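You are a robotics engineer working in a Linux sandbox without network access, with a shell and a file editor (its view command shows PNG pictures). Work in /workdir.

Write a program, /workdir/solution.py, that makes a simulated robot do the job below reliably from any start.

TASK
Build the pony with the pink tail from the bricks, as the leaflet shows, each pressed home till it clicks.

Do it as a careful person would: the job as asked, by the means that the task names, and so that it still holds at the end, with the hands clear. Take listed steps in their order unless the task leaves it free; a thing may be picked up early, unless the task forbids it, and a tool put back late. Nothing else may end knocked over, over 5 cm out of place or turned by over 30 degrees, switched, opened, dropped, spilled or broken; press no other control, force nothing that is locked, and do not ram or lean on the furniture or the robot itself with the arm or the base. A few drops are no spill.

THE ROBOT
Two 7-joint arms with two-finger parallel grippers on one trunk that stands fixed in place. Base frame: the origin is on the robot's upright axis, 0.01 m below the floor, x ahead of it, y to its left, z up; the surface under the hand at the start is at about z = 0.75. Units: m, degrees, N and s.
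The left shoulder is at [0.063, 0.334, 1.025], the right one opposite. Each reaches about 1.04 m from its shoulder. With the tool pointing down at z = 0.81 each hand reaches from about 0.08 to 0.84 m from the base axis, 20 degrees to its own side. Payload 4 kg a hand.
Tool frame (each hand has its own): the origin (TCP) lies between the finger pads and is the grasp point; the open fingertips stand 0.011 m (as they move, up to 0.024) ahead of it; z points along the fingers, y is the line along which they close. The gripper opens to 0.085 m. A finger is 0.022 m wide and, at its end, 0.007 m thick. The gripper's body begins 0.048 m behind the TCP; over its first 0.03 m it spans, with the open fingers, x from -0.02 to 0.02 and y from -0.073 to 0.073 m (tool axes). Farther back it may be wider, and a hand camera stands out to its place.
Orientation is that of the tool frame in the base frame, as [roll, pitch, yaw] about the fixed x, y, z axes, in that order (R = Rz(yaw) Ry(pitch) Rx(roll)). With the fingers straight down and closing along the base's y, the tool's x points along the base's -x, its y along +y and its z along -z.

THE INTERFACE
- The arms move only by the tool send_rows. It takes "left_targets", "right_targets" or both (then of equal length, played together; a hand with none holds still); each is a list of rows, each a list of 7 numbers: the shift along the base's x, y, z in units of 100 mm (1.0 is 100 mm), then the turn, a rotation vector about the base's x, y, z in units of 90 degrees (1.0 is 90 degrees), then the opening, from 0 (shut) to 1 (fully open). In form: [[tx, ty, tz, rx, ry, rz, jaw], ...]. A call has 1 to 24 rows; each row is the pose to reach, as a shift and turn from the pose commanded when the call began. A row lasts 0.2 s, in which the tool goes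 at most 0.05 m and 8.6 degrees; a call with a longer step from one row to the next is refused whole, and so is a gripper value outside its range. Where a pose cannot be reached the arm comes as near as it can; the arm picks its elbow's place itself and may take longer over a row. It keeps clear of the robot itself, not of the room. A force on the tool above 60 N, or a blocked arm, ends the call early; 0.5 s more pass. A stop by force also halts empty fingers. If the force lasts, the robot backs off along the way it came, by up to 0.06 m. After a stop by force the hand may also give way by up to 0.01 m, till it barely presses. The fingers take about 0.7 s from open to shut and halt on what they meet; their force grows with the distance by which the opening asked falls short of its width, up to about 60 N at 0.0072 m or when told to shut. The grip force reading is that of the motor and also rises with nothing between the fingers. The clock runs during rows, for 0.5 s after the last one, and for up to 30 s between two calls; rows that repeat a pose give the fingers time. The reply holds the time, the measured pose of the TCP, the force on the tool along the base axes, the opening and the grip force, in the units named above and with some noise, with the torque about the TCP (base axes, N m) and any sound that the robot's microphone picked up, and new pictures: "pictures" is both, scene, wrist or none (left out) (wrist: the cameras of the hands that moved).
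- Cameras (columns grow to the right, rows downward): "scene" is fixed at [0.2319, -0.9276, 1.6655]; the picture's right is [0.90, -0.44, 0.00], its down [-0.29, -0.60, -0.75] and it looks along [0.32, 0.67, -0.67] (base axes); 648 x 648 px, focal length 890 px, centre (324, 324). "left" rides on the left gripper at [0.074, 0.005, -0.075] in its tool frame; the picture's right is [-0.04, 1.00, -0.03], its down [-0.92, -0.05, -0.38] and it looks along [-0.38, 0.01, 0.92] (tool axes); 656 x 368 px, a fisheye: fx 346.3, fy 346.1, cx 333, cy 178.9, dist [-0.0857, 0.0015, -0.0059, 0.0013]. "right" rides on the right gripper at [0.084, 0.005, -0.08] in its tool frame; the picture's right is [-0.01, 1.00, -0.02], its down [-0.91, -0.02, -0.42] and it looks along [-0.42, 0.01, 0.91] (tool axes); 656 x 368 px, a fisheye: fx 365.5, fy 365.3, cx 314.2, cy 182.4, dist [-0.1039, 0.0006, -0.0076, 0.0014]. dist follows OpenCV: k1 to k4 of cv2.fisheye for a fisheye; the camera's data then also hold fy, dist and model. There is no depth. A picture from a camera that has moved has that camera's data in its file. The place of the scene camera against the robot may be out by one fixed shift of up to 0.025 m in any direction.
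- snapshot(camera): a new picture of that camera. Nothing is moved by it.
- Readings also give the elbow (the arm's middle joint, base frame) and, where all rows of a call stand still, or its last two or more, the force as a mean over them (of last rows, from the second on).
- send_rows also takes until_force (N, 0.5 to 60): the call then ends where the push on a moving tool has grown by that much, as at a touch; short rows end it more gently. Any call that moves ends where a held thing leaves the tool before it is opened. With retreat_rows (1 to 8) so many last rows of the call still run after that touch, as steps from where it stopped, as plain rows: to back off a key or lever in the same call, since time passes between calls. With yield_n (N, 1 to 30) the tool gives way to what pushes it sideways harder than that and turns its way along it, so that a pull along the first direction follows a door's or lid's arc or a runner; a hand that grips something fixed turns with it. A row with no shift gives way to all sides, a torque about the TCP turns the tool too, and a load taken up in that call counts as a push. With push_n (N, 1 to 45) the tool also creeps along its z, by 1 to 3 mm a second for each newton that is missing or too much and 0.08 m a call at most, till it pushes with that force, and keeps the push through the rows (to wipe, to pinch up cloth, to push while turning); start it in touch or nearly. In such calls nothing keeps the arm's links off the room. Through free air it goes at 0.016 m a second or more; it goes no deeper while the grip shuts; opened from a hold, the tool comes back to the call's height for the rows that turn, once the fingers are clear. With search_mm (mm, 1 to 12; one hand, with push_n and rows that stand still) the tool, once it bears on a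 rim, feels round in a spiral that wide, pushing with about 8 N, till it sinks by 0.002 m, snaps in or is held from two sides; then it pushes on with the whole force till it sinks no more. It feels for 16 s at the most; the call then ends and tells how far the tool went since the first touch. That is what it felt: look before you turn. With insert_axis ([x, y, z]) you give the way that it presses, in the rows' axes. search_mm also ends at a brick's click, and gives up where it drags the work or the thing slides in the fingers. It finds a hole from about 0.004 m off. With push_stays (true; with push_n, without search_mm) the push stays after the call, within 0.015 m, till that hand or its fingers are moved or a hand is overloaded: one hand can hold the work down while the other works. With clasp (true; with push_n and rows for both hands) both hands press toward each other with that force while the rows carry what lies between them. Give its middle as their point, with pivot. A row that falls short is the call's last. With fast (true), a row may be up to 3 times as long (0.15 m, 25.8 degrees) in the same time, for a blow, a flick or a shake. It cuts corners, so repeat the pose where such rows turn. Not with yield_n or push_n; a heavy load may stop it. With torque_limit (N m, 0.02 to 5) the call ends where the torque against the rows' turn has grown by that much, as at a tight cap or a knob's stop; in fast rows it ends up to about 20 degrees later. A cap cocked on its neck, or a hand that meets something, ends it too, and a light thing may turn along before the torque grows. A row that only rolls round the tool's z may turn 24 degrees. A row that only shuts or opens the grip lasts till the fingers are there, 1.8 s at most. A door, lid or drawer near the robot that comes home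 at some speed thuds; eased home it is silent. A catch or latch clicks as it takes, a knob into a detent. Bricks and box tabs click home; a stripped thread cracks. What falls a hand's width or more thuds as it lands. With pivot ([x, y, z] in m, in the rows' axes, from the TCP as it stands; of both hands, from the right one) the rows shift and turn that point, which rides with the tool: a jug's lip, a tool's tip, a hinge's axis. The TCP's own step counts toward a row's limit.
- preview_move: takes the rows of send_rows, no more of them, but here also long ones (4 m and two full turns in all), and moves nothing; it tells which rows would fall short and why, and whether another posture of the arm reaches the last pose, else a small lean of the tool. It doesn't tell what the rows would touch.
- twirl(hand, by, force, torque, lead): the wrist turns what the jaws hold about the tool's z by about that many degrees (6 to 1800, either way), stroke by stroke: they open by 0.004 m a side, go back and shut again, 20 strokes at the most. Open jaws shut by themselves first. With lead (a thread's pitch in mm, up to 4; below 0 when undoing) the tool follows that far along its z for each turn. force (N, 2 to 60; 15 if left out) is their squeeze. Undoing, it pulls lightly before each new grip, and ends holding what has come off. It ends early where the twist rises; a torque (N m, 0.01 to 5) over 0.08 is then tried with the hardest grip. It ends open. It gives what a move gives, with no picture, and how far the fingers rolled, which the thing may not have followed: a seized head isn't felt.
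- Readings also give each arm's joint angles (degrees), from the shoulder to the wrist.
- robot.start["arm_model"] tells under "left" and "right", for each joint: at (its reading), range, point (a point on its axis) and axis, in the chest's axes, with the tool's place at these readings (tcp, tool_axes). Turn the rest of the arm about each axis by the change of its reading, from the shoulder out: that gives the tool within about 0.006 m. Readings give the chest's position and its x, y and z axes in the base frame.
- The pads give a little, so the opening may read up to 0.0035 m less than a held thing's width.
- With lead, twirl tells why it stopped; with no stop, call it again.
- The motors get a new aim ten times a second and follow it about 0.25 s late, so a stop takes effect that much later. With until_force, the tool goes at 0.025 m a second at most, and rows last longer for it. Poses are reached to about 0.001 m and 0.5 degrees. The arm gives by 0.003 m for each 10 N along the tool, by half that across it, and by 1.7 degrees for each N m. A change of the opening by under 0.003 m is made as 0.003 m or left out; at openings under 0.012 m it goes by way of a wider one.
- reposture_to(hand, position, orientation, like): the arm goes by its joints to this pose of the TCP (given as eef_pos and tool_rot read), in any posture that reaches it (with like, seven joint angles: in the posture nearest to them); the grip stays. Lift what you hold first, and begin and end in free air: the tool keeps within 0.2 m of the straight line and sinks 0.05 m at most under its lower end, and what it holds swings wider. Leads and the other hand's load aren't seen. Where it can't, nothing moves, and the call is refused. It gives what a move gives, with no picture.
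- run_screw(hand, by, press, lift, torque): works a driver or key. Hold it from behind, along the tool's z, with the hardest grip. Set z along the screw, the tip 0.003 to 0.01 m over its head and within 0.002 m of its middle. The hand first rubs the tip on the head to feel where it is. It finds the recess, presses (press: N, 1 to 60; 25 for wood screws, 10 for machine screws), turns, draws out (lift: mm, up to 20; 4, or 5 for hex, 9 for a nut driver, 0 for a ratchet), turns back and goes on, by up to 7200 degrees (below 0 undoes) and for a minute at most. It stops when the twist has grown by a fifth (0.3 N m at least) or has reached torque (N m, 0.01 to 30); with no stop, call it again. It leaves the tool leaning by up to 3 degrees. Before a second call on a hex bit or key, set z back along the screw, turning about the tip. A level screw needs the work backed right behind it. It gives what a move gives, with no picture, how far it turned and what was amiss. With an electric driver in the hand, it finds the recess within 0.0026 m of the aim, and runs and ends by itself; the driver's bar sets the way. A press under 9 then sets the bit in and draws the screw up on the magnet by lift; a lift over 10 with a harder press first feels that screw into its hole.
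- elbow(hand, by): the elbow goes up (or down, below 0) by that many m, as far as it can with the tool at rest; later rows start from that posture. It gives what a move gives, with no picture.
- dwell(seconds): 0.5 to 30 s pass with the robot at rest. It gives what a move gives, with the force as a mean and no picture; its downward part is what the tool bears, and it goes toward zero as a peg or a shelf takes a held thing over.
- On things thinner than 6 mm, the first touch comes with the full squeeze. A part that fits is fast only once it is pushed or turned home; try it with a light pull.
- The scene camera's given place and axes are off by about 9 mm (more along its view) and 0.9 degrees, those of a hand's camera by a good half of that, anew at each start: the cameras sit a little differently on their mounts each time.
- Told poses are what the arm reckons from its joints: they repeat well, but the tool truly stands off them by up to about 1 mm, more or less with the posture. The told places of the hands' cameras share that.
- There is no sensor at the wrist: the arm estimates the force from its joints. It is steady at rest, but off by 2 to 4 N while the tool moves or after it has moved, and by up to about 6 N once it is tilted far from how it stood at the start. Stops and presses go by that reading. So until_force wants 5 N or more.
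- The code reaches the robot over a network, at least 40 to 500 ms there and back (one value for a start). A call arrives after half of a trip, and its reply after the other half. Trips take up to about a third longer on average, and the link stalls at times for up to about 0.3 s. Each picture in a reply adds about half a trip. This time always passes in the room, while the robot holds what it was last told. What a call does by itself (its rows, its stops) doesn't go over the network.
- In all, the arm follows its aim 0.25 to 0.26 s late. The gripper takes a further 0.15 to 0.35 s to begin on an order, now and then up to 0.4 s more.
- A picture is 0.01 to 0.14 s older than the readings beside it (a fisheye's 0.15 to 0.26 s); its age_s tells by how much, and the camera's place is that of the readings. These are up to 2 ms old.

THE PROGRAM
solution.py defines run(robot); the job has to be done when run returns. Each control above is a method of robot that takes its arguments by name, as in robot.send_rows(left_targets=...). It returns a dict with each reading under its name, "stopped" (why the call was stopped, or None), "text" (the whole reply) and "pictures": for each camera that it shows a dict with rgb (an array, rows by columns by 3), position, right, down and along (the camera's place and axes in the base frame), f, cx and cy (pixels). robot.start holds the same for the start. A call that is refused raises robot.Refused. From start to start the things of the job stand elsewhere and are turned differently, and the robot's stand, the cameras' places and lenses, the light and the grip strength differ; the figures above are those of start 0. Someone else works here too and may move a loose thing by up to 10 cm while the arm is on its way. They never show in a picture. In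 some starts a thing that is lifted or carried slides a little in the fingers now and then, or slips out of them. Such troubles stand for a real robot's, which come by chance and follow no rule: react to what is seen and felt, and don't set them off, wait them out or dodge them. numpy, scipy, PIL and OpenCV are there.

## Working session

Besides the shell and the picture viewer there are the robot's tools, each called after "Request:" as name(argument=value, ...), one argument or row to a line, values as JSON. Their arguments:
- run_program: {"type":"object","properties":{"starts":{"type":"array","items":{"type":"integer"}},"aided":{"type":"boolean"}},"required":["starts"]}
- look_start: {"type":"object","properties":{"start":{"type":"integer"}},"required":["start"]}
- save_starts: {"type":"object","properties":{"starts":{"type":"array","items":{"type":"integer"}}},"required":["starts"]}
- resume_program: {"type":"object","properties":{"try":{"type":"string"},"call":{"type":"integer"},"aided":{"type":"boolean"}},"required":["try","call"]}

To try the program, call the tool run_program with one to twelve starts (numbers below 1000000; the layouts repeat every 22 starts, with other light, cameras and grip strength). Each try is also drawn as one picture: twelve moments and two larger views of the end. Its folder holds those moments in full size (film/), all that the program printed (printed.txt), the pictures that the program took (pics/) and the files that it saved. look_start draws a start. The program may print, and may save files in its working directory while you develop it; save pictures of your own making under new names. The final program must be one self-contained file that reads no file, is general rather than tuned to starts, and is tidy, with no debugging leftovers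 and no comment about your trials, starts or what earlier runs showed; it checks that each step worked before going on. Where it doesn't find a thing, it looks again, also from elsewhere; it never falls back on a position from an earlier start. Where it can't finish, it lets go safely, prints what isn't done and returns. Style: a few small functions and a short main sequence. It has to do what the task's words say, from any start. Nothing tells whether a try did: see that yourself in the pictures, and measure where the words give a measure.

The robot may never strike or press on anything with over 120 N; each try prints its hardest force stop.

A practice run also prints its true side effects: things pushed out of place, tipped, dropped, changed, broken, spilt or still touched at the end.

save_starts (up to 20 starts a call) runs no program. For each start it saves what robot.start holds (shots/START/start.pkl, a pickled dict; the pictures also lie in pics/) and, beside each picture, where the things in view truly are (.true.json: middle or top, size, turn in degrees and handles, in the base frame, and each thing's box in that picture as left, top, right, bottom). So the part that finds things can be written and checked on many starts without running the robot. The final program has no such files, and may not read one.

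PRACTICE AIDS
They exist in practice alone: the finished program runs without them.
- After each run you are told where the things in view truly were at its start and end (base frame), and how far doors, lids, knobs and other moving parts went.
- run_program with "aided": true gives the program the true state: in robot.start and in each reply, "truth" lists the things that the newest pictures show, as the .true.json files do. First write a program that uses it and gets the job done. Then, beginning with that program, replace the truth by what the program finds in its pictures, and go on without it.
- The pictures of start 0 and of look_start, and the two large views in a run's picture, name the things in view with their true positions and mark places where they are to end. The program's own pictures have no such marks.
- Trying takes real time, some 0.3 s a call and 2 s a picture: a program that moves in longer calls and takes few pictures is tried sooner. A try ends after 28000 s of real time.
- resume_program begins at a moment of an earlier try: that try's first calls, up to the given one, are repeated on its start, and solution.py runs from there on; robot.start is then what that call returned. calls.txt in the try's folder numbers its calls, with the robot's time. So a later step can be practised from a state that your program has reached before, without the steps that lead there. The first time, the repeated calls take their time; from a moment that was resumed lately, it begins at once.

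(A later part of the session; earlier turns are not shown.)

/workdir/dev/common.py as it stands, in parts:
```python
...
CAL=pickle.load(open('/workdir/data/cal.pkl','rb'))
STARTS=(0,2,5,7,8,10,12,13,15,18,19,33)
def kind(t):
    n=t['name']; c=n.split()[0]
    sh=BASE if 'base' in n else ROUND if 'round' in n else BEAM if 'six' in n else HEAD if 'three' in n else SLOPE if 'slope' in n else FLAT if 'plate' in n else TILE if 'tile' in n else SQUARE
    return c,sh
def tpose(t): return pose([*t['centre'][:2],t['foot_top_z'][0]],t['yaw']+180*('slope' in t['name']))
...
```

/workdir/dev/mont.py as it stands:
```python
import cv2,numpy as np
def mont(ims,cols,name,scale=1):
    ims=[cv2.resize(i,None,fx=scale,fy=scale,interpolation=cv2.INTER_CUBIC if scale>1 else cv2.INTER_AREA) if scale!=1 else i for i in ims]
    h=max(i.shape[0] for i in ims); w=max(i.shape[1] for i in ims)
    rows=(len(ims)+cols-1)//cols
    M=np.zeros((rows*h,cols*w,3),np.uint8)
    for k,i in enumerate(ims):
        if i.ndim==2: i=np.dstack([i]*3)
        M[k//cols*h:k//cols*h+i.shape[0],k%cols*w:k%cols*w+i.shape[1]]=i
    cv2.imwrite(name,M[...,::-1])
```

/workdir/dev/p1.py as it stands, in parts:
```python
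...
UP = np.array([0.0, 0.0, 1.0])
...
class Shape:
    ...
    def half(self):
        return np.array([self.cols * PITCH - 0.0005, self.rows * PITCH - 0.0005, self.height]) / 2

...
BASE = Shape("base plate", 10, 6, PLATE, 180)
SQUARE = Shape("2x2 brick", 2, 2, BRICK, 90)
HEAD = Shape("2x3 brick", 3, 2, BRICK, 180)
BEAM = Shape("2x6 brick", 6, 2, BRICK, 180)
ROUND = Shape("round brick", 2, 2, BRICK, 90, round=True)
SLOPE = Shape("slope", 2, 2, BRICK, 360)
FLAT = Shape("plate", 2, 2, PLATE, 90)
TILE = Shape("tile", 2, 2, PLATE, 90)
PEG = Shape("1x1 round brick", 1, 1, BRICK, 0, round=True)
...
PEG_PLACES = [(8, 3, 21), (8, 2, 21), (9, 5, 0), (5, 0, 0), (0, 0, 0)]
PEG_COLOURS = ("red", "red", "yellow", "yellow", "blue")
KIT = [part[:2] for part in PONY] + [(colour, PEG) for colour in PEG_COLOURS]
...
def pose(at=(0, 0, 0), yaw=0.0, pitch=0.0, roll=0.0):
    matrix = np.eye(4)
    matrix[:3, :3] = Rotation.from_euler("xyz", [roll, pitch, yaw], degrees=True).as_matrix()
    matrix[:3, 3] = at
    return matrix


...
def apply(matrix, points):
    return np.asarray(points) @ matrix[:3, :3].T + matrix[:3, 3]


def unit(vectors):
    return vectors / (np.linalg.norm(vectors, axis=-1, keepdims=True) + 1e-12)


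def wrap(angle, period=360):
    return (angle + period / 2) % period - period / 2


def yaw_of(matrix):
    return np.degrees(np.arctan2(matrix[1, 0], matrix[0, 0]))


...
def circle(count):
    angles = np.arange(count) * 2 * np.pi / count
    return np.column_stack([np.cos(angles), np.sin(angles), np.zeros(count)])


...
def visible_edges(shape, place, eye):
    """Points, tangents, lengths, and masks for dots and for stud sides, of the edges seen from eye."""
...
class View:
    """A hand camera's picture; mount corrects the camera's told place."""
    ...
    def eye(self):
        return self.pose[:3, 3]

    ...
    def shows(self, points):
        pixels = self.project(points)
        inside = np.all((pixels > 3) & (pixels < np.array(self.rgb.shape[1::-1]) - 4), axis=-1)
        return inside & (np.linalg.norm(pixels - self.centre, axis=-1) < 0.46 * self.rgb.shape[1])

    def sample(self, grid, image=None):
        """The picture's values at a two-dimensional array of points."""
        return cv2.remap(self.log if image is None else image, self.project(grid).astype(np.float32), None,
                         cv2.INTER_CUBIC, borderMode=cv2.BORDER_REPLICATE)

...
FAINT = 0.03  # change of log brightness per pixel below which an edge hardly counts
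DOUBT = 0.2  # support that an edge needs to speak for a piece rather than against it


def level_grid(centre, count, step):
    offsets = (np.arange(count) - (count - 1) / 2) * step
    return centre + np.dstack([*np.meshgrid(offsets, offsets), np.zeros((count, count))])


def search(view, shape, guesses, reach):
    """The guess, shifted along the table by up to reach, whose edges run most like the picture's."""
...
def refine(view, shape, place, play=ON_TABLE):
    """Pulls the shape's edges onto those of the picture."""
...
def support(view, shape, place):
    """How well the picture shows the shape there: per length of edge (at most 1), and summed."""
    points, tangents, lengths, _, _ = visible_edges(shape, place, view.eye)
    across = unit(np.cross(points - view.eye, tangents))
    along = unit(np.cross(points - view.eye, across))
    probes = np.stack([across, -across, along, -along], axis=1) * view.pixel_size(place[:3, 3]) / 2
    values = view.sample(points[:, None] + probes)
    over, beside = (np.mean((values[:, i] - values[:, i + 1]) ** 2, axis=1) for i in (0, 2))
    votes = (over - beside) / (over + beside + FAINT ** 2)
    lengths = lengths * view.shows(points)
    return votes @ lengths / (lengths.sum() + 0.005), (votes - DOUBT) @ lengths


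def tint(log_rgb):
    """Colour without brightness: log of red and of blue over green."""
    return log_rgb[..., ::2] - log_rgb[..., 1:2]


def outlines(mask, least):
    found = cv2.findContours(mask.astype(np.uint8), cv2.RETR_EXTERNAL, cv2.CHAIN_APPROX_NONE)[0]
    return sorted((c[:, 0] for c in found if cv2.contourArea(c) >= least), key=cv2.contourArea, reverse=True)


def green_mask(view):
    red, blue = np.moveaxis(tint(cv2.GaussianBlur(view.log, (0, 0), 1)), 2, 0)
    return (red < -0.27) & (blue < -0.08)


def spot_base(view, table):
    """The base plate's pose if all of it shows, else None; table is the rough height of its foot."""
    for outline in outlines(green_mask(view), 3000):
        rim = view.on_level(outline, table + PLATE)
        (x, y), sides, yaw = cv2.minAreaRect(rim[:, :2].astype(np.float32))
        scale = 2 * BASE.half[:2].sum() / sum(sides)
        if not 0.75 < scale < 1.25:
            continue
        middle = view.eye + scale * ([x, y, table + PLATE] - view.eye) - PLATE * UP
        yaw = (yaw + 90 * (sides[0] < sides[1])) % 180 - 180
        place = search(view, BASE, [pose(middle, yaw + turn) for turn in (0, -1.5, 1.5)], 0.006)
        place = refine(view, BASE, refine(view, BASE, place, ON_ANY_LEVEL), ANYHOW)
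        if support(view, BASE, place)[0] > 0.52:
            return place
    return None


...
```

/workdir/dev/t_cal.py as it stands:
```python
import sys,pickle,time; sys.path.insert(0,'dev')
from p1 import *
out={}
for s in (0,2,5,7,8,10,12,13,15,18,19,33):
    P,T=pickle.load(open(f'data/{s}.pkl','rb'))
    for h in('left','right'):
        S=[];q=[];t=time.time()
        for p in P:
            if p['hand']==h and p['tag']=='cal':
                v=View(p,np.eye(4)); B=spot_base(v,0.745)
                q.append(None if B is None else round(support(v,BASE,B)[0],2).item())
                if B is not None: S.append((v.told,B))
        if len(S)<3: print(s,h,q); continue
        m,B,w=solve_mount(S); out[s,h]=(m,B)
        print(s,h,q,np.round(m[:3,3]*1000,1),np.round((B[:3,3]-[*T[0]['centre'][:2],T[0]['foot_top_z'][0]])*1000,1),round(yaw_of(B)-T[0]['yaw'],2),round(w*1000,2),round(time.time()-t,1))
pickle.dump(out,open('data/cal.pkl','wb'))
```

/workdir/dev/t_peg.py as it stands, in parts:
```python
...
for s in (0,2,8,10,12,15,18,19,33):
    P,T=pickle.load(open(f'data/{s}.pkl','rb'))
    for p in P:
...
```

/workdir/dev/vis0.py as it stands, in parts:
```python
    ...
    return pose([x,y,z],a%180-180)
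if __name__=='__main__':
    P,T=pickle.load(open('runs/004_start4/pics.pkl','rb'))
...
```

View /workdir/v/a.png

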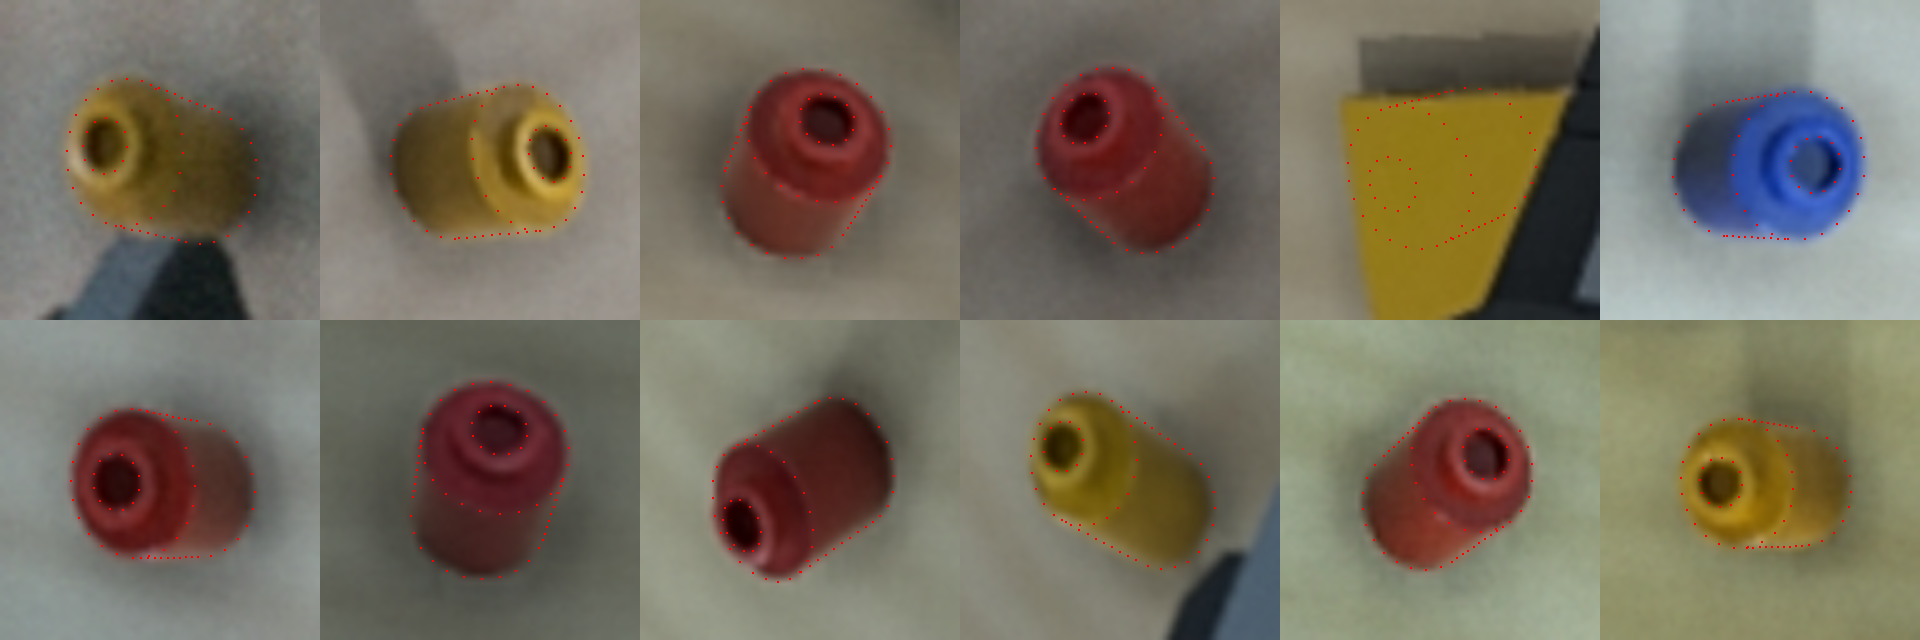

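```bash
cd /workdir && cat >> dev/p1.py <<'E'


@dataclass(eq=False)
class Piece:
    shape: Shape
    place: np.ndarray
    colour: str = ""


def busy_spots(view, table):
    """Places on the table round which the picture has edges in all directions, the busiest first."""
    centre = np.array([*view.eye[:2], table + 0.014])
    grid = level_grid(centre, 460, 0.001)
    dy, dx = np.gradient(view.sample(grid), axis=(0, 1))
    xx, yy, xy = (np.mean(a * b, axis=2) for a, b in ((dx, dx), (dy, dy), (dx, dy)))
    weight = view.shows(grid) / (xx + yy + 0.08 ** 2)
    xx, yy, xy = (cv2.GaussianBlur(part * weight, (0, 0), 7) for part in (xx, yy, xy))
    busy = xx + yy - np.hypot(xx - yy, 2 * xy)
    peaks = (busy == cv2.dilate(busy, np.ones((21, 21)))) & (busy > 0.05)
    return grid[peaks][np.argsort(-busy[peaks])] - 0.014 * UP


def fit_at(view, shape, spot, reach, yaws=None):
    yaws = range(0, shape.period or 1, 15) if yaws is None else yaws
    return refine(view, shape, search(view, shape, [pose(spot, yaw) for yaw in yaws], reach))


def name_shape(view, spot):
    """The piece that best explains the picture round the spot."""
    fits = [Piece(shape, fit_at(view, shape, spot, 0.018)) for shape in (SQUARE, ROUND, SLOPE, FLAT, TILE, PEG)]
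    square = fits[0].place
    if support(view, SQUARE, square)[0] > 0.3:
        yaws = [yaw_of(square), yaw_of(square) + 90]
        fits += [Piece(shape, fit_at(view, shape, square[:3, 3], shape.half[0] - 0.01, yaws)) for shape in (HEAD, BEAM)]
    return max(fits, key=lambda fit: support(view, fit.shape, fit.place)[1])


def top_colour(view, piece):
    """The tint of the piece's top, and its brightness against the table round it."""
    top = apply(piece.place, circle(24)[None] * piece.shape.half * 0.8 + piece.shape.height * UP)
    around = apply(piece.place, circle(24)[None] * (piece.shape.half + 0.025))
    colour = np.median(view.sample(top)[0], axis=0)
    return np.array([*tint(colour), colour[1] - np.median(view.sample(around)[..., 1])])
E
cat > dev/t_det.py <<'E'
from common import *
from multiprocessing import Pool
def job(s):
    P,T=pickle.load(open(f'data/{s}.pkl','rb')); R=[]; t0=time.time()
    for i,p in enumerate(P):
        if p['tag']!='survey' or (s,p['hand']) in ((7,'left'),(5,'left')): continue
        m,B=CAL[s,p['hand']]; v=View(p,m)
        for sp in busy_spots(v,B[2,3]):
            if sp[0]<0.44 or abs(sp[1])>0.52: continue
            f=name_shape(v,sp)
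            t=min(T[1:],key=lambda t:np.linalg.norm(t['centre'][:2]-f.place[:2,3])); d=np.linalg.norm(t['centre'][:2]-f.place[:2,3])
            R.append(dict(s=s,i=i,shape=f.shape.name,place=f.place,sup=support(v,f.shape,f.place),col=top_colour(v,f),ti=T.index(t),tc=kind(t)[0],ts=kind(t)[1].name,d=d,dy=wrap(yaw_of(f.place)-yaw_of(tpose(t)),f.shape.period or 1)))
    print(s,len(R),round(time.time()-t0)); return R
if __name__=='__main__':
    cv2.setNumThreads(1)
    pickle.dump(sum(Pool(2).map(job,STARTS),[]),open('data/det.pkl','wb'))
E
OMP_NUM_THREADS=1 python dev/t_det.py && python - <<'E'
import pickle,numpy as np
from collections import defaultdict
R=pickle.load(open('data/det.pkl','rb'))
D=defaultdict(list)
for r in R:
    if r['d']<0.004 and r['ts']==r['shape']: D[r['tc']].append(r['col'])
for k,d in D.items(): print(k,len(d),np.round(np.percentile(d,[0,5,50,95,100],axis=0).T,2).tolist())
for s in sorted({r['s'] for r in R}):
    best=[max([r['sup'][0] for r in R if r['s']==s and r['ti']==i and r['d']<0.004 and r['ts']==r['shape'] and abs(r['dy'])<5],default=0) for i in range(1,16)]
    print(s,' '.join('%.2f'%b for b in best))
    print('   false',[(r['shape'][:5],round(float(r['sup'][0]),2),r['ts'][:5] if r['d']<0.04 else np.round(r['place'][:2,3],2).tolist()) for r in R if r['s']==s and r['sup'][0]>0.5 and r['shape'][0]!='1' and not(r['d']<0.004 and r['ts']==r['shape'] and abs(r['dy'])<5)])
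E
```

```text
0 425 91
2 348 76
12 337 72
13 409 82
19 355 76
33 359 77
5 238 53
7 174 37
8 359 78
10 343 72
15 364 77
18 435 94
teal 112 [[-1.3, -1.28, -1.04, -0.6, -0.5], [-0.12, -0.11, 0.07, 0.15, 0.15], [-0.69, -0.66, -0.44, -0.21, -0.05]]
white 654 [[-0.23, -0.21, -0.14, -0.02, 0.01], [-0.07, -0.06, 0.04, 0.1, 0.12], [-1.08, -0.09, 0.12, 0.32, 0.66]]
pink 236 [[0.04, 0.2, 0.32, 0.38, 0.44], [0.09, 0.14, 0.25, 0.35, 0.36], [-0.57, -0.47, -0.29, -0.07, 0.02]]
purple 191 [[-0.06, -0.03, 0.15, 0.28, 0.3], [0.37, 0.4, 0.65, 0.81, 0.86], [-1.3, -1.19, -0.89, -0.52, -0.43]]
yellow 116 [[-0.01, -0.01, 0.18, 0.25, 0.31], [-1.64, -1.5, -1.07, -0.77, -0.35], [-0.29, -0.29, -0.07, 0.06, 0.06]]
0 0.73 0.69 0.58 0.75 0.61 0.64 0.68 0.69 0.62 0.77 0.52 0.81 0.68 0.70 0.70
   false [('2x3 b', 0.72, '2x2 b'), ('2x3 b', 0.73, '2x2 b'), ('tile', 0.5, [0.93, 0.3]), ('plate', 0.58, [0.62, -0.18]), ('plate', 0.52, [0.72, -0.08]), ('plate', 0.65, [0.68, -0.2]), ('tile', 0.61, [0.81, -0.28]), ('tile', 0.57, 'slope'), ('tile', 0.61, [0.81, -0.28]), ('2x3 b', 0.51, '2x6 b'), ('plate', 0.58, [0.66, -0.06]), ('plate', 0.59, [0.66, -0.06])]
2 0.56 0.75 0.57 0.53 0.55 0.59 0.61 0.56 0.54 0.72 0.54 0.81 0.61 0.53 0.63
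   false [('slope', 0.67, [0.54, 0.51]), ('tile', 0.54, [0.94, 0.34]), ('tile', 0.69, [0.54, 0.3]), ('slope', 0.56, [0.98, -0.15]), ('2x6 b', 0.73, '2x2 b'), ('slope', 0.57, [0.98, -0.15]), ('2x6 b', 0.73, '2x2 b'), ('slope', 0.56, [0.98, -0.24]), ('2x3 b', 0.56, '2x3 b'), ('slope', 0.57, [0.96, -0.06]), ('slope', 0.57, [0.96, -0.06]), ('tile', 0.51, 'slope'), ('2x6 b', 0.53, [0.99, -0.27]), ('plate', 0.56, '2x2 b'), ('plate', 0.55, '2x2 b'), ('plate', 0.55, '2x2 b')]
5 0.61 0.66 0.67 0.53 0.00 0.00 0.48 0.00 0.63 0.00 0.00 0.00 0.66 0.61 0.00
   false [('2x3 b', 0.52, '2x3 b'), ('2x3 b', 0.52, '2x3 b'), ('2x3 b', 0.52, '2x3 b'), ('2x2 b', 0.56, '2x2 b'), ('2x2 b', 0.56, '2x2 b'), ('2x2 b', 0.56, '2x2 b'), ('2x2 b', 0.55, 'slope'), ('plate', 0.6, [0.54, -0.53]), ('2x2 b', 0.54, 'slope'), ('2x2 b', 0.55, 'slope'), ('slope', 0.52, [0.98, 0.06]), ('2x3 b', 0.55, '2x3 b'), ('2x3 b', 0.56, '2x3 b'), ('plate', 0.53, '2x2 b'), ('plate', 0.52, '2x2 b'), ('plate', 0.53, '2x2 b'), ('plate', 0.52, '2x2 b')]
7 0.00 0.70 0.00 0.64 0.00 0.00 0.59 0.59 0.63 0.72 0.65 0.00 0.71 0.63 0.60
   false [('slope', 0.54, [0.97, -0.14]), ('slope', 0.65, '2x2 b'), ('slope', 0.61, [0.97, 0.03]), ('slope', 0.55, [0.97, 0.04]), ('2x3 b', 0.53, [0.97, -0.07]), ('plate', 0.55, [0.65, 0.02]), ('plate', 0.57, [0.63, -0.1])]
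8 0.71 0.77 0.60 0.62 0.68 0.59 0.73 0.57 0.58 0.81 0.63 0.71 0.61 0.51 0.66
   false [('2x3 b', 0.61, '2x2 b'), ('2x6 b', 0.62, '2x2 b'), ('slope', 0.65, '2x2 b'), ('slope', 0.65, '2x2 b'), ('2x6 b', 0.5, '2x6 b'), ('2x3 b', 0.52, '2x6 b'), ('2x3 b', 0.52, '2x6 b'), ('slope', 0.55, [1.0, -0.06]), ('slope', 0.59, [0.43, -0.02]), ('slope', 0.68, '2x2 b'), ('2x6 b', 0.56, '2x2 b'), ('2x6 b', 0.55, '2x2 b'), ('plate', 0.52, [0.67, -0.09]), ('slope', 0.75, [1.03, 0.08])]
10 0.80 0.75 0.65 0.62 0.63 0.70 0.67 0.66 0.59 0.78 0.66 0.75 0.77 0.68 0.64
   false [('2x6 b', 0.58, '2x2 b'), ('2x6 b', 0.58, '2x2 b'), ('tile', 0.53, 'slope'), ('tile', 0.53, 'slope'), ('slope', 0.62, [0.95, 0.09]), ('plate', 0.57, '2x2 b'), ('plate', 0.57, '2x2 b'), ('plate', 0.57, '2x2 b'), ('plate', 0.57, '2x2 b'), ('slope', 0.51, 'slope'), ('slope', 0.52, 'slope'), ('tile', 0.58, [0.7, -0.45]), ('tile', 0.54, [0.51, -0.22]), ('tile', 0.65, [0.69, -0.48]), ('tile', 0.65, [0.69, -0.48]), ('plate', 0.55, [0.74, 0.01]), ('plate', 0.63, [0.7, -0.04]), ('slope', 0.67, [0.95, 0.1]), ('slope', 0.6, 'slope'), ('slope', 0.57, [0.94, 0.04]), ('plate', 0.57, [0.62, 0.07]), ('plate', 0.58, [0.7, -0.04]), ('plate', 0.57, [0.62, 0.07])]
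12 0.78 0.72 0.68 0.71 0.69 0.64 0.68 0.67 0.67 0.80 0.64 0.83 0.70 0.66 0.62
   false [('plate', 0.52, [0.68, 0.1]), ('plate', 0.52, [0.68, 0.1]), ('2x2 b', 0.52, '2x6 b'), ('2x2 b', 0.52, '2x6 b'), ('2x2 b', 0.52, '2x6 b'), ('tile', 0.63, 'tile'), ('slope', 0.53, [0.98, 0.11]), ('slope', 0.62, [0.99, 0.04]), ('2x6 b', 0.62, '2x2 b'), ('2x6 b', 0.62, '2x2 b'), ('slope', 0.56, [0.98, -0.2]), ('plate', 0.51, [0.72, 0.03]), ('plate', 0.51, [0.72, 0.03]), ('slope', 0.52, [1.0, 0.07]), ('slope', 0.55, [0.99, 0.04]), ('slope', 0.55, [0.99, 0.04]), ('tile', 0.58, [0.7, 0.16]), ('slope', 0.55, [0.43, -0.14]), ('plate', 0.58, [0.63, 0.07])]
13 0.68 0.68 0.57 0.56 0.53 0.57 0.61 0.53 0.68 0.68 0.68 0.82 0.63 0.52 0.58
   false [('tile', 0.53, 'tile'), ('slope', 0.51, [1.01, 0.32]), ('tile', 0.54, [1.04, -0.48]), ('tile', 0.66, [0.88, -0.08])]
15 0.80 0.79 0.65 0.66 0.00 0.68 0.62 0.62 0.70 0.80 0.67 0.83 0.00 0.69 0.56
   false [('tile', 0.51, [0.96, -0.1]), ('2x6 b', 0.69, '2x6 b'), ('plate', 0.5, [0.69, -0.11]), ('plate', 0.54, [0.62, -0.18]), ('plate', 0.65, '2x2 b'), ('plate', 0.68, '2x2 b'), ('plate', 0.68, '2x2 b'), ('plate', 0.65, '2x2 b'), ('plate', 0.65, '2x2 b'), ('plate', 0.68, '2x2 b'), ('plate', 0.58, [0.66, -0.22]), ('plate', 0.56, [0.75, -0.13]), ('plate', 0.58, [0.66, -0.22]), ('slope', 0.76, '2x2 b'), ('plate', 0.5, [0.67, -0.22]), ('plate', 0.54, [0.71, -0.08]), ('plate', 0.54, [0.71, -0.08])]
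18 0.68 0.74 0.66 0.78 0.72 0.61 0.65 0.61 0.67 0.79 0.70 0.83 0.71 0.70 0.61
   false [('2x6 b', 0.73, '2x2 b'), ('2x3 b', 0.72, '2x2 b'), ('tile', 0.52, [0.81, -0.38]), ('tile', 0.64, [0.82, -0.31]), ('2x2 b', 0.57, '2x6 b'), ('2x2 b', 0.56, '2x6 b'), ('slope', 0.56, 'slope'), ('2x2 b', 0.55, 'plate'), ('plate', 0.69, [0.64, -0.06]), ('round', 0.51, [0.71, -0.09]), ('round', 0.51, [0.83, -0.26])]
19 0.77 0.75 0.55 0.59 0.65 0.61 0.59 0.63 0.67 0.79 0.60 0.83 0.71 0.61 0.60
   false [('plate', 0.57, [0.71, 0.05]), ('plate', 0.69, [0.71, 0.05]), ('plate', 0.53, [0.72, -0.01]), ('plate', 0.67, [0.74, -0.08]), ('tile', 0.51, [0.52, -0.15]), ('tile', 0.52, [0.52, -0.23]), ('slope', 0.66, [0.97, -0.15]), ('slope', 0.66, [0.97, -0.15]), ('slope', 0.5, [0.96, -0.21]), ('slope', 0.54, [0.95, -0.08])]
33 0.81 0.71 0.75 0.71 0.74 0.74 0.71 0.66 0.68 0.80 0.70 0.81 0.71 0.71 0.67
   false [('slope', 0.71, 'slope'), ('slope', 0.71, 'slope'), ('tile', 0.51, [0.93, 0.39]), ('plate', 0.58, [0.7, -0.03]), ('slope', 0.62, 'slope'), ('slope', 0.68, '2x2 b'), ('slope', 0.68, '2x2 b'), ('tile', 0.54, '2x2 b'), ('tile', 0.55, [0.66, -0.49]), ('plate', 0.61, [0.7, -0.03]), ('plate', 0.51, [0.73, 0.03]), ('slope', 0.5, [0.95, 0.03]), ('slope', 0.56, [0.97, 0.11]), ('plate', 0.6, [0.63, 0.07]), ('plate', 0.6, [0.63, 0.07]), ('plate', 0.54, [0.63, 0.06]), ('plate', 0.65, [0.7, -0.03])]
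```

```bash
cd /workdir && python - <<'E'
s=open('dev/p1.py').read()
s=s[:s.index('@dataclass(eq=False)\nclass Piece')]
s+='''@dataclass(eq=False)
class Piece:
    colour: str
    shape: Shape
    place: np.ndarray

    @property
    def kind(self):
        return self.colour, self.shape

    @property
    def middle(self):
        return apply(self.place, self.shape.half[2] * UP)

    def gap(self, points):
        """How far the points are from the box round the piece's body."""
        local = apply(np.linalg.inv(self.place), points) - self.shape.half[2] * UP
        return np.linalg.norm(np.maximum(np.abs(local) - self.shape.half, 0), axis=-1)


TINTS = {"white": (-0.1, 0.03), "pink": (0.32, 0.25), "purple": (0.15, 0.65), "teal": (-1.0, 0.07),
         "yellow": (0.2, -1.0), "red": (0.95, 0.0), "blue": (-0.55, 0.65), "green": (-0.7, -0.45)}


def colour_doubts(log_rgb):
    """For each colour, how much farther the sample is from it than from the nearest one."""
    gaps = {name: np.linalg.norm(tint(log_rgb) - value, axis=-1) for name, value in TINTS.items()}
    return {name: gap - np.min(list(gaps.values()), axis=0) for name, gap in gaps.items()}


def colour_at(view, point, radius):
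    return np.median(view.sample(point + circle(16) * [[[radius]], [[radius / 2]]]), axis=(0, 1))


def likeness(view, piece):
    """Support for the piece by its edges and colour; nil unless all of it is in the picture."""
    if not view.shows(piece.middle + circle(8) * piece.shape.half[0]).all():
        return 0.0
    doubt = colour_doubts(colour_at(view, piece.middle, 0.55 * piece.shape.half[1]))[piece.colour]
    return support(view, piece.shape, piece.place) - doubt


def busy_spots(view, table):
    """Places just over the table round which the picture has edges in all directions."""
    grid = level_grid(np.array([*view.eye[:2], table + 0.012]), 440, 0.001)
    dy, dx = np.gradient(view.sample(grid), axis=(0, 1))
    xx, yy, xy = (np.mean(a * b, axis=2) for a, b in ((dx, dx), (dy, dy), (dx, dy)))
    weight = view.shows(grid) / (xx + yy + 0.08 ** 2)
    xx, yy, xy = (cv2.GaussianBlur(part * weight, (0, 0), 11) for part in (xx, yy, xy))
    busy = xx + yy - np.hypot(xx - yy, 2 * xy)
    return grid[(busy == cv2.dilate(busy, np.ones((15, 15)))) & (busy > 0.03)]


def fit_at(view, kind, spot, reach):
    guesses = [pose(spot, yaw) for yaw in range(0, kind[1].period or 1, 6 if kind[1] is BEAM else 15)]
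    return Piece(*kind, refine(view, kind[1], search(view, kind[1], guesses, reach)))


def sightings(view, kinds, table):
    for spot in busy_spots(view, table):
        if spot[0] < 0.42 or abs(spot[1]) > 0.55:
            continue
        doubts = colour_doubts(view.sample(spot + circle(8)[None] * 0.006))
        for colour, shape in kinds:
            if np.median(doubts[colour]) < 0.15:
                yield fit_at(view, (colour, shape), [*spot[:2], table], max(shape.half[0], 0.012))


def find_pieces(views, wanted, table):
    """Those of the wanted pieces that two pictures show, and agree on."""
    rated = []
    for view in views:
        for piece in sightings(view, set(wanted), table):
            if likeness(view, piece) > 0.45:
                others = [likeness(other, Piece(*piece.kind, refine(other, piece.shape, piece.place)))
                          for other in views if other is not view and other.shows(piece.middle)]
                second = max(others, default=0)
                if second > 0.35:
                    size = visible_edges(piece.shape, piece.place, view.eye)[2].sum()
                    piece.q = likeness(view, piece), second
                    rated.append(((likeness(view, piece) + second - 0.7) * size, piece))
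    found, wanted = [], list(wanted)
    for _, piece in sorted(rated, key=lambda entry: -entry[0]):
        if all(min(piece.gap(other.middle), other.gap(piece.middle)) > 0.006 for other in found):
            found.append(piece)
            piece.extra = piece.kind not in wanted
            if not piece.extra:
                wanted.remove(piece.kind)
    return found
'''
s=s.replace('''    """How well the picture shows the shape there: per length of edge (at most 1), and summed."""''','''    """How well the picture shows the shape's edges there; 1 at most."""''')
s=s.replace("return votes @ lengths / (lengths.sum() + 0.005), (votes - DOUBT) @ lengths","return votes @ lengths / (lengths.sum() + 0.005)")
s=s.replace("DOUBT = 0.2  # support that an edge needs to speak for a piece rather than against it\n","")
s=s.replace("support(view, BASE, place)[0]","support(view, BASE, place)")
open('dev/p1.py','w').write(s)
E
sed -i 's/support(v,BASE,B)\[0\]/support(v,BASE,B)/' dev/t_cal.py
cat > dev/t_det.py <<'E'
from common import *
from multiprocessing import Pool
def job(s):
    P,T=pickle.load(open(f'data/{s}.pkl','rb')); t0=time.time()
    V=[View(p,CAL[s,p['hand']][0] if (s,p['hand']) not in ((7,'left'),(5,'left')) else np.eye(4)) for p in P if p['tag']=='survey']
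    F=find_pieces(V,KIT,CAL[s,'right'][1][2,3]); o=f'{s} {time.time()-t0:.0f}s '; ok=[]
    nm=lambda f:f'{f.colour} {f.shape.name[:5]} {np.round(f.middle[:2],2)} {np.round(f.q,2)}'
    for t in T[1:]:
        m=[f for f in F if not f.extra and f.kind==kind(t) and np.linalg.norm(f.middle[:2]-t['centre'][:2])<0.005 and abs(wrap(yaw_of(f.place)-yaw_of(tpose(t)),f.shape.period))<6]
        ok+=m
        if not m: o+=f'\n   MISSING {t["name"]} {t["centre"][:2]}'
    o+=f'\n   min q {np.round(np.min([f.q for f in ok],0),2)} pegs '+' '.join(f.colour[0]+'%.2f/%.2f'%f.q for f in F if f.shape is PEG and not f.extra)
    for f in F:
        if f.extra: o+='\n   extra '+nm(f)
        elif f not in ok and f.shape is not PEG: o+='\n   WRONG '+nm(f)
    return o,[(f.colour,f.place) for f in F if f.shape is PEG and not f.extra]
if __name__=='__main__':
    cv2.setNumThreads(1)
    R=Pool(2).map(job,STARTS); print('\n'.join(r[0] for r in R)); pickle.dump({s:r[1] for s,r in zip(STARTS,R)},open('data/pegs.pkl','wb'))
E
OMP_NUM_THREADS=1 python dev/t_det.py
```

```text
0 62s 
   min q [0.51 0.49] pegs r0.80/0.85 y0.80/0.81 r0.84/0.74 b0.85/0.71 y0.73/0.81
2 50s 
   min q [0.46 0.42] pegs r0.86/0.78 r0.73/0.85 b0.73/0.83 y0.78/0.73 y0.69/0.81
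5 68s 
   MISSING white two-by-two brick [0.829, 0.259]
   MISSING white two-by-six brick [0.645, 0.148]
   MISSING white two-by-two brick [0.813, 0.158]
   min q [0.47 0.37] pegs r0.79/0.72 r0.70/0.80 b0.87/0.54 y0.73/0.52 y0.74/0.50
   extra white 2x3 b [0.65 0.12] [0.49 0.48]
7 44s 
   MISSING purple two-by-two brick [0.843, 0.194]
   MISSING white two-by-two brick [0.769, 0.153]
   MISSING pink round brick [0.711, 0.262]
   MISSING yellow two-by-two building tile [0.717, 0.205]
   min q [0.53 0.48] pegs b0.77/0.79 r0.80/0.72 y0.72/0.75 y0.69/0.71
8 45s 
   min q [0.51 0.51] pegs b0.84/0.74 r0.84/0.75 r0.76/0.78 y0.79/0.72 y0.70/0.63
10 46s 
   min q [0.55 0.41] pegs b0.74/0.84 r0.85/0.68 y0.73/0.77 y0.73/0.75 r0.83/0.63
12 49s 
   min q [0.56 0.59] pegs y0.74/0.85 r0.82/0.77 y0.75/0.77 r0.77/0.70 b0.63/0.62
13 53s 
   min q [0.49 0.5 ] pegs b0.83/0.77 r0.80/0.73 y0.72/0.80 r0.76/0.75 y0.79/0.68
15 48s 
   min q [0.56 0.59] pegs r0.86/0.85 r0.85/0.80 y0.75/0.85 y0.82/0.75 b0.82/0.65
18 70s 
   min q [0.57 0.5 ] pegs b0.85/0.82 r0.77/0.88 y0.78/0.78 r0.80/0.76 y0.77/0.77
19 55s 
   min q [0.48 0.54] pegs b0.83/0.82 y0.77/0.78 y0.75/0.77 r0.79/0.72 r0.72/0.66
33 54s 
   min q [0.49 0.65] pegs r0.82/0.86 r0.77/0.84 b0.85/0.71 y0.75/0.80 y0.80/0.69
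   extra teal plate [0.68 0.11] [0.49 0.43]
   extra teal plate [ 0.7  -0.03] [0.47 0.39]
```

```bash
cd /workdir && cat >> dev/p1.py <<'E'


def corner_rays(view, outline):
    """Rays to the corners of the four-sided figure round an outline, from the lower left one anticlockwise."""
    local = view.rays(outline) @ view.pose[:3, :3]
    hull = cv2.convexHull((1000 * local[:, :2] / local[:, 2:]).astype(np.float32))
    corners = cv2.approxPolyN(hull, 4).reshape(-1, 2)
    rays = np.column_stack([corners / 1000, np.ones(len(corners))]) @ view.pose[:3, :3].T
    right = unit(np.cross(view.pose[:3, 2] - view.pose[:3, 1], UP))
    spokes = rays - rays.mean(axis=0)
    return rays[np.argsort(np.arctan2(-spokes @ view.pose[:3, 1], spokes @ view.pose[:3, 0]))]


def panels(view):
    """Finds the leaflet's picture from above: the rays to its corners, and its colours stud by stud."""
    coloured = green_mask(view) | (np.linalg.norm(tint(view.log) - TINTS["white"], axis=2) > 0.4)
    for outline in outlines(coloured, 1200):
        if len(cv2.convexHull(outline)) < 5:
            continue
        rays = corner_rays(view, outline)
        weights = np.linalg.solve(np.column_stack([-rays[0], rays[1], rays[3]]), rays[2])
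        origin, right, top = rays[[0, 1, 3]] * weights[:, None]
        cols, rows = np.meshgrid((np.arange(50) + 0.5) / 50, (np.arange(30) + 0.5) / 30)
        flat = view.sample(view.eye + origin + cols[..., None] * (right - origin) + rows[..., None] * (top - origin))
        cells = cv2.blur(flat, (3, 3))[2::5, 2::5]
        cells = cells - cells[2:4, 3:5].mean(axis=(0, 1)) + [TINTS["white"][0], 0, TINTS["white"][1]]
        doubts = colour_doubts(cells)
        known = [doubts["pink"][2:4, 1:3], doubts["yellow"][2:4, 5:7], doubts["green"][[1, 4]]]
        if max(part.mean() for part in known) < 0.1:
            yield rays, doubts, flat
E
cat > dev/t_leaf.py <<'E'
from common import *
ANS={}
for ks,a in {(0,1,3,13):'yrryb',(2,7):'bryyr',(4,15):'yrbry',(5,9,18):'rbyry',(6,19):'yyrbr',(8,11,21):'byyrr',(10,):'rybyr',(12,16):'rybry',(14,):'rbryy',(17,):'ryybr',(20,):'yrbyr'}.items():
    for k in ks: ANS[k]=a
if __name__=='__main__':
  ims=[]
  for s in STARTS:
    P,T=pickle.load(open(f'data/{s}.pkl','rb')); z=CAL[s,'right'][1][2,3]; o=[];S=[]
    for p in P:
        if p['tag'] not in('survey','leaf') or (s,p['hand']) in ((7,'left'),(5,'left')): continue
        v=View(p,CAL[s,p['hand']][0])
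        for rays,d,flat in panels(v):
            c=sorted((sum(d[c][r,k] for c,(k,r,_) in zip(o_,PEG_PLACES)),''.join(c[0] for c in o_)) for o_ in set(permutations(PEG_COLOURS)))
            o.append(f"{p['hand'][0]}{p['tag'][0]}:{'ok' if c[0][1]==ANS[s%22] else 'BAD'} {c[0][0]:.1f}/{c[1][0]:.1f}"); S.append((v.eye,unit(rays)))
            ims.append(np.clip(np.exp(flat[::-1])-12,0,255).astype(np.uint8))
    print(s,' | '.join(o))
    if len(S)>1:
        C=np.array([np.linalg.solve(sum(np.eye(3)-np.outer(r[i],r[i]) for e,r in S),sum((np.eye(3)-np.outer(r[i],r[i]))@e for e,r in S)) for i in range(4)])
        u=C[1]-C[0]+C[2]-C[3]; w=C[3]-C[0]+C[2]-C[1]
        print('    at',np.round(C[1,:2],3),'h',np.round((C[:,2]-z)*1000),'size',round(np.linalg.norm(u)*500),round(np.linalg.norm(w)*500),'yaw',round(np.degrees(np.arctan2(u[1],u[0]))),'lean',round(np.degrees(np.arcsin(unit(w)[2]))))
  mont([cv2.copyMakeBorder(i,1,1,1,1,0) for i in ims],9,'v/a.png',3)
E
python dev/t_leaf.py
```

```text
0 rs:ok 0.3/1.3 | rs:ok 1.6/2.0 | rl:ok 0.4/1.3
    at [ 0.808 -0.358] h [20. 21. 69. 69.] size 91 55 yaw -86 lean 60
2 rl:ok 0.7/1.7
5 rs:ok 1.0/1.6 | rs:ok 1.1/1.8 | rl:ok 0.5/1.4
    at [ 0.809 -0.261] h [21. 21. 65. 66.] size 88 52 yaw -107 lean 60
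7 rl:ok 0.4/1.2
8 ls:ok 1.9/2.1 | rs:ok 1.2/2.3 | rs:ok 0.7/1.6 | rl:ok 0.4/1.4
    at [ 0.944 -0.246] h [21. 20. 66. 68.] size 91 54 yaw -81 lean 60
10 ll:ok 2.0/2.2 | rl:ok 0.5/1.3
    at [ 0.974 -0.169] h [24. 23. 71. 70.] size 90 54 yaw -79 lean 61
12 ll:ok 1.4/1.8 | rl:ok 0.3/1.1
    at [ 0.971 -0.199] h [20. 22. 67. 66.] size 89 54 yaw -91 lean 58
13 ls:ok 0.8/1.2 | ll:ok 1.1/1.3 | rs:ok 0.5/1.5 | rs:ok 0.1/1.3 | rl:ok 0.2/1.3
    at [ 0.872 -0.158] h [23. 22. 68. 67.] size 90 52 yaw -84 lean 59
15 ls:ok 1.0/1.3 | rs:ok 0.5/1.3 | rs:ok 0.4/1.3 | rl:ok 0.4/1.2
    at [ 0.917 -0.301] h [21. 21. 67. 68.] size 90 54 yaw -101 lean 60
18 rs:ok 0.1/1.3 | rs:ok 0.8/1.5 | rl:ok 0.2/1.2
    at [ 0.788 -0.384] h [19. 21. 68. 67.] size 92 55 yaw -103 lean 60
19 rl:ok 0.9/1.2
33 ls:ok 1.6/2.1 | rs:ok 0.3/1.4 | rs:ok 0.3/1.4 | rl:ok 0.2/1.3
    at [ 0.875 -0.275] h [22. 22. 68. 69.] size 90 54 yaw -102 lean 60
```

```bash
cd /workdir
df -h . | tail -1; ls runs/007_start0 runs/007_start0/pics | head -20; cat runs/007_start0/pics/$(ls runs/007_start0/pics | grep json | head -1); head -5 runs/007_start0/calls.txt; grep -i -m8 "push\|touch\|force" runs/006_start4/printed.txt | cut -c1-330; python - <<'E'
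import pickle
s=pickle.load(open('shots/0/start.pkl','rb'))
print([(j['at'],j['range']) for j in s['arm_model']['left']['joints']] if 'joints' in s['arm_model']['left'] else s['arm_model']['left'])
E
```

```text
/dev/vda        252G  2.3G   79G   3% /
runs/007_start0:
calls.txt
film
film.png
pics
pics.pkl
printed.txt
solution.py

runs/007_start0/pics:
000_left.json
000_left.png
000_right.json
000_right.png
000_scene.json
000_scene.png
007_left.json
007_left.png
008_left.json
008_left.png
{"position": [0.2987, 0.0378, 1.1218], "right": [0.0424, 0.9986, 0.0306], "down": [0.9229, -0.0509, 0.3817], "along": [0.3828, 0.012, -0.9238], "f": 346.3, "cx": 333.0, "cy": 178.9, "fy": 346.1, "dist": [-0.0857, 0.0015, -0.0059, 0.0013], "model": "fisheye", "age_s": 0.208}1 4.8 s send_rows
2 5.7 s send_rows
3 10.4 s send_rows
4 11.4 s send_rows
5 13.2 s send_rows
pushed 10 right [0.717  0.0766 0.7795] err [1.4 0.5 3.7] [ 0.54 -0.47 -0.1 ] F [-1.5 -2.1  9. ] M [0.33, -0.04, -0.03] w 0.0316 71.7 {'stopped': None, 'clock': 25.9}
pushed 20 right [0.7182 0.0772 0.7769] err [2.6 1.1 1.1] [ 0.53 -0.3  -0.1 ] F [-2.1 -1.9 20.9] M [-0.28, 0.5, 0.02] w 0.0316 70.8 {'stopped': None, 'clock': 28.6, 'heard': 'click'}
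pushed 30 right [0.7186 0.0777 0.7767] err [3.  1.6 0.9] [ 0.52 -0.21 -0.15] F [-3.9 -2.6 30.5] M [-0.53, 0.77, 0.09] w 0.0316 72.2 {'stopped': None, 'clock': 31.2}
pushed 45 right [0.7213 0.0779 0.7764] err [5.7 1.8 0.6] [ 0.93 -0.27 -0.3 ] F [-0.2 -1.   0.7] M [0.17, 0.13, 0.05] w 0.0316 72.3 {'stopped': 'stopped in row 10 (right hand): the arm was blocked; the commanded pose is now the measured one', 'clock': 34.4, 'stops so far': 1, 'stopped in row 10 (right hand)': 'the arm was blocked
pushed 10 right [ 0.7318 -0.0136  0.7797] err [1.1 0.2 4. ] [-0.11  0.08  0.13] F [-1.4 -0.4  9.5] M [-0.11, 0.09, -0.09] w 0.032 72.0 {'stopped': None, 'clock': 87.4, 'stops so far': 1}
pushed 20 right [ 0.7332 -0.013   0.7796] err [2.5 0.8 3.9] [ 0.  0. -0.] F [-3.  -1.8 19.7] M [-0.2, 0.33, -0.05] w 0.0316 71.7 {'stopped': None, 'clock': 90.0, 'stops so far': 1}
pushed 30 right [ 0.7337 -0.0128  0.7796] err [3.  1.  3.9] [ 0.3   0.03 -0.  ] F [-4.9 -2.2 29.6] M [-0.24, 0.51, -0.06] w 0.0316 71.9 {'stopped': None, 'clock': 92.7, 'stops so far': 1}
pushed 45 right [ 0.7373 -0.0118  0.7791] err [6.6 2.  3.4] [ 0.93 -0.29 -0.04] F [ 0.8 -1.5  1.9] M [0.15, 0.12, 0.09] w 0.0316 72.3 {'stopped': 'stopped in row 10 (right hand): the arm was blocked; the commanded pose is now the measured one', 'clock': 95.8, 'stops so far': 2, 'stopped in row 10 (right hand)': 'the arm was bloc
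{'at': [39.43, 17.81, -5.35, 85.1, 1.67, 77.16, 135.09], 'range': [[-175.0, 175.0], [-126.0, 126.0], [-175.0, 175.0], [2.0, 145.0], [-175.0, 175.0], [-117.0, 117.0], [-175.0, 175.0]], 'point': [[0.06, 0.33, -0.1284], [0.0634, 0.3341, 0.0], [0.1172, 0.2982, 0.2003], [0.1624, 0.2528, 0.4008], [0.3019, 0.1048, 0.3547], [0.3749, 0.0318, 0.3312], [0.3748, 0.0317, 0.1637]], 'axis': [[0.0, 0.0, -1.0], [0.6352, 0.7724, 0.0], [0.2362, -0.1942, 0.9521], [0.7009, 0.7127, -0.0285], [0.6907, -0.6882, -0.2221], [0.7058, 0.7084, 0.0], [0.0001, -0.0002, -1.0]], 'slides': [False, False, False, False, False, False, False], 'tcp': [0.3748, 0.0316, 0.0217], 'tool_axes': [[-1.0, -0.0002, -0.0001], [-0.0002, 1.0, -0.0002], [0.0001, -0.0002, -1.0]]}
```

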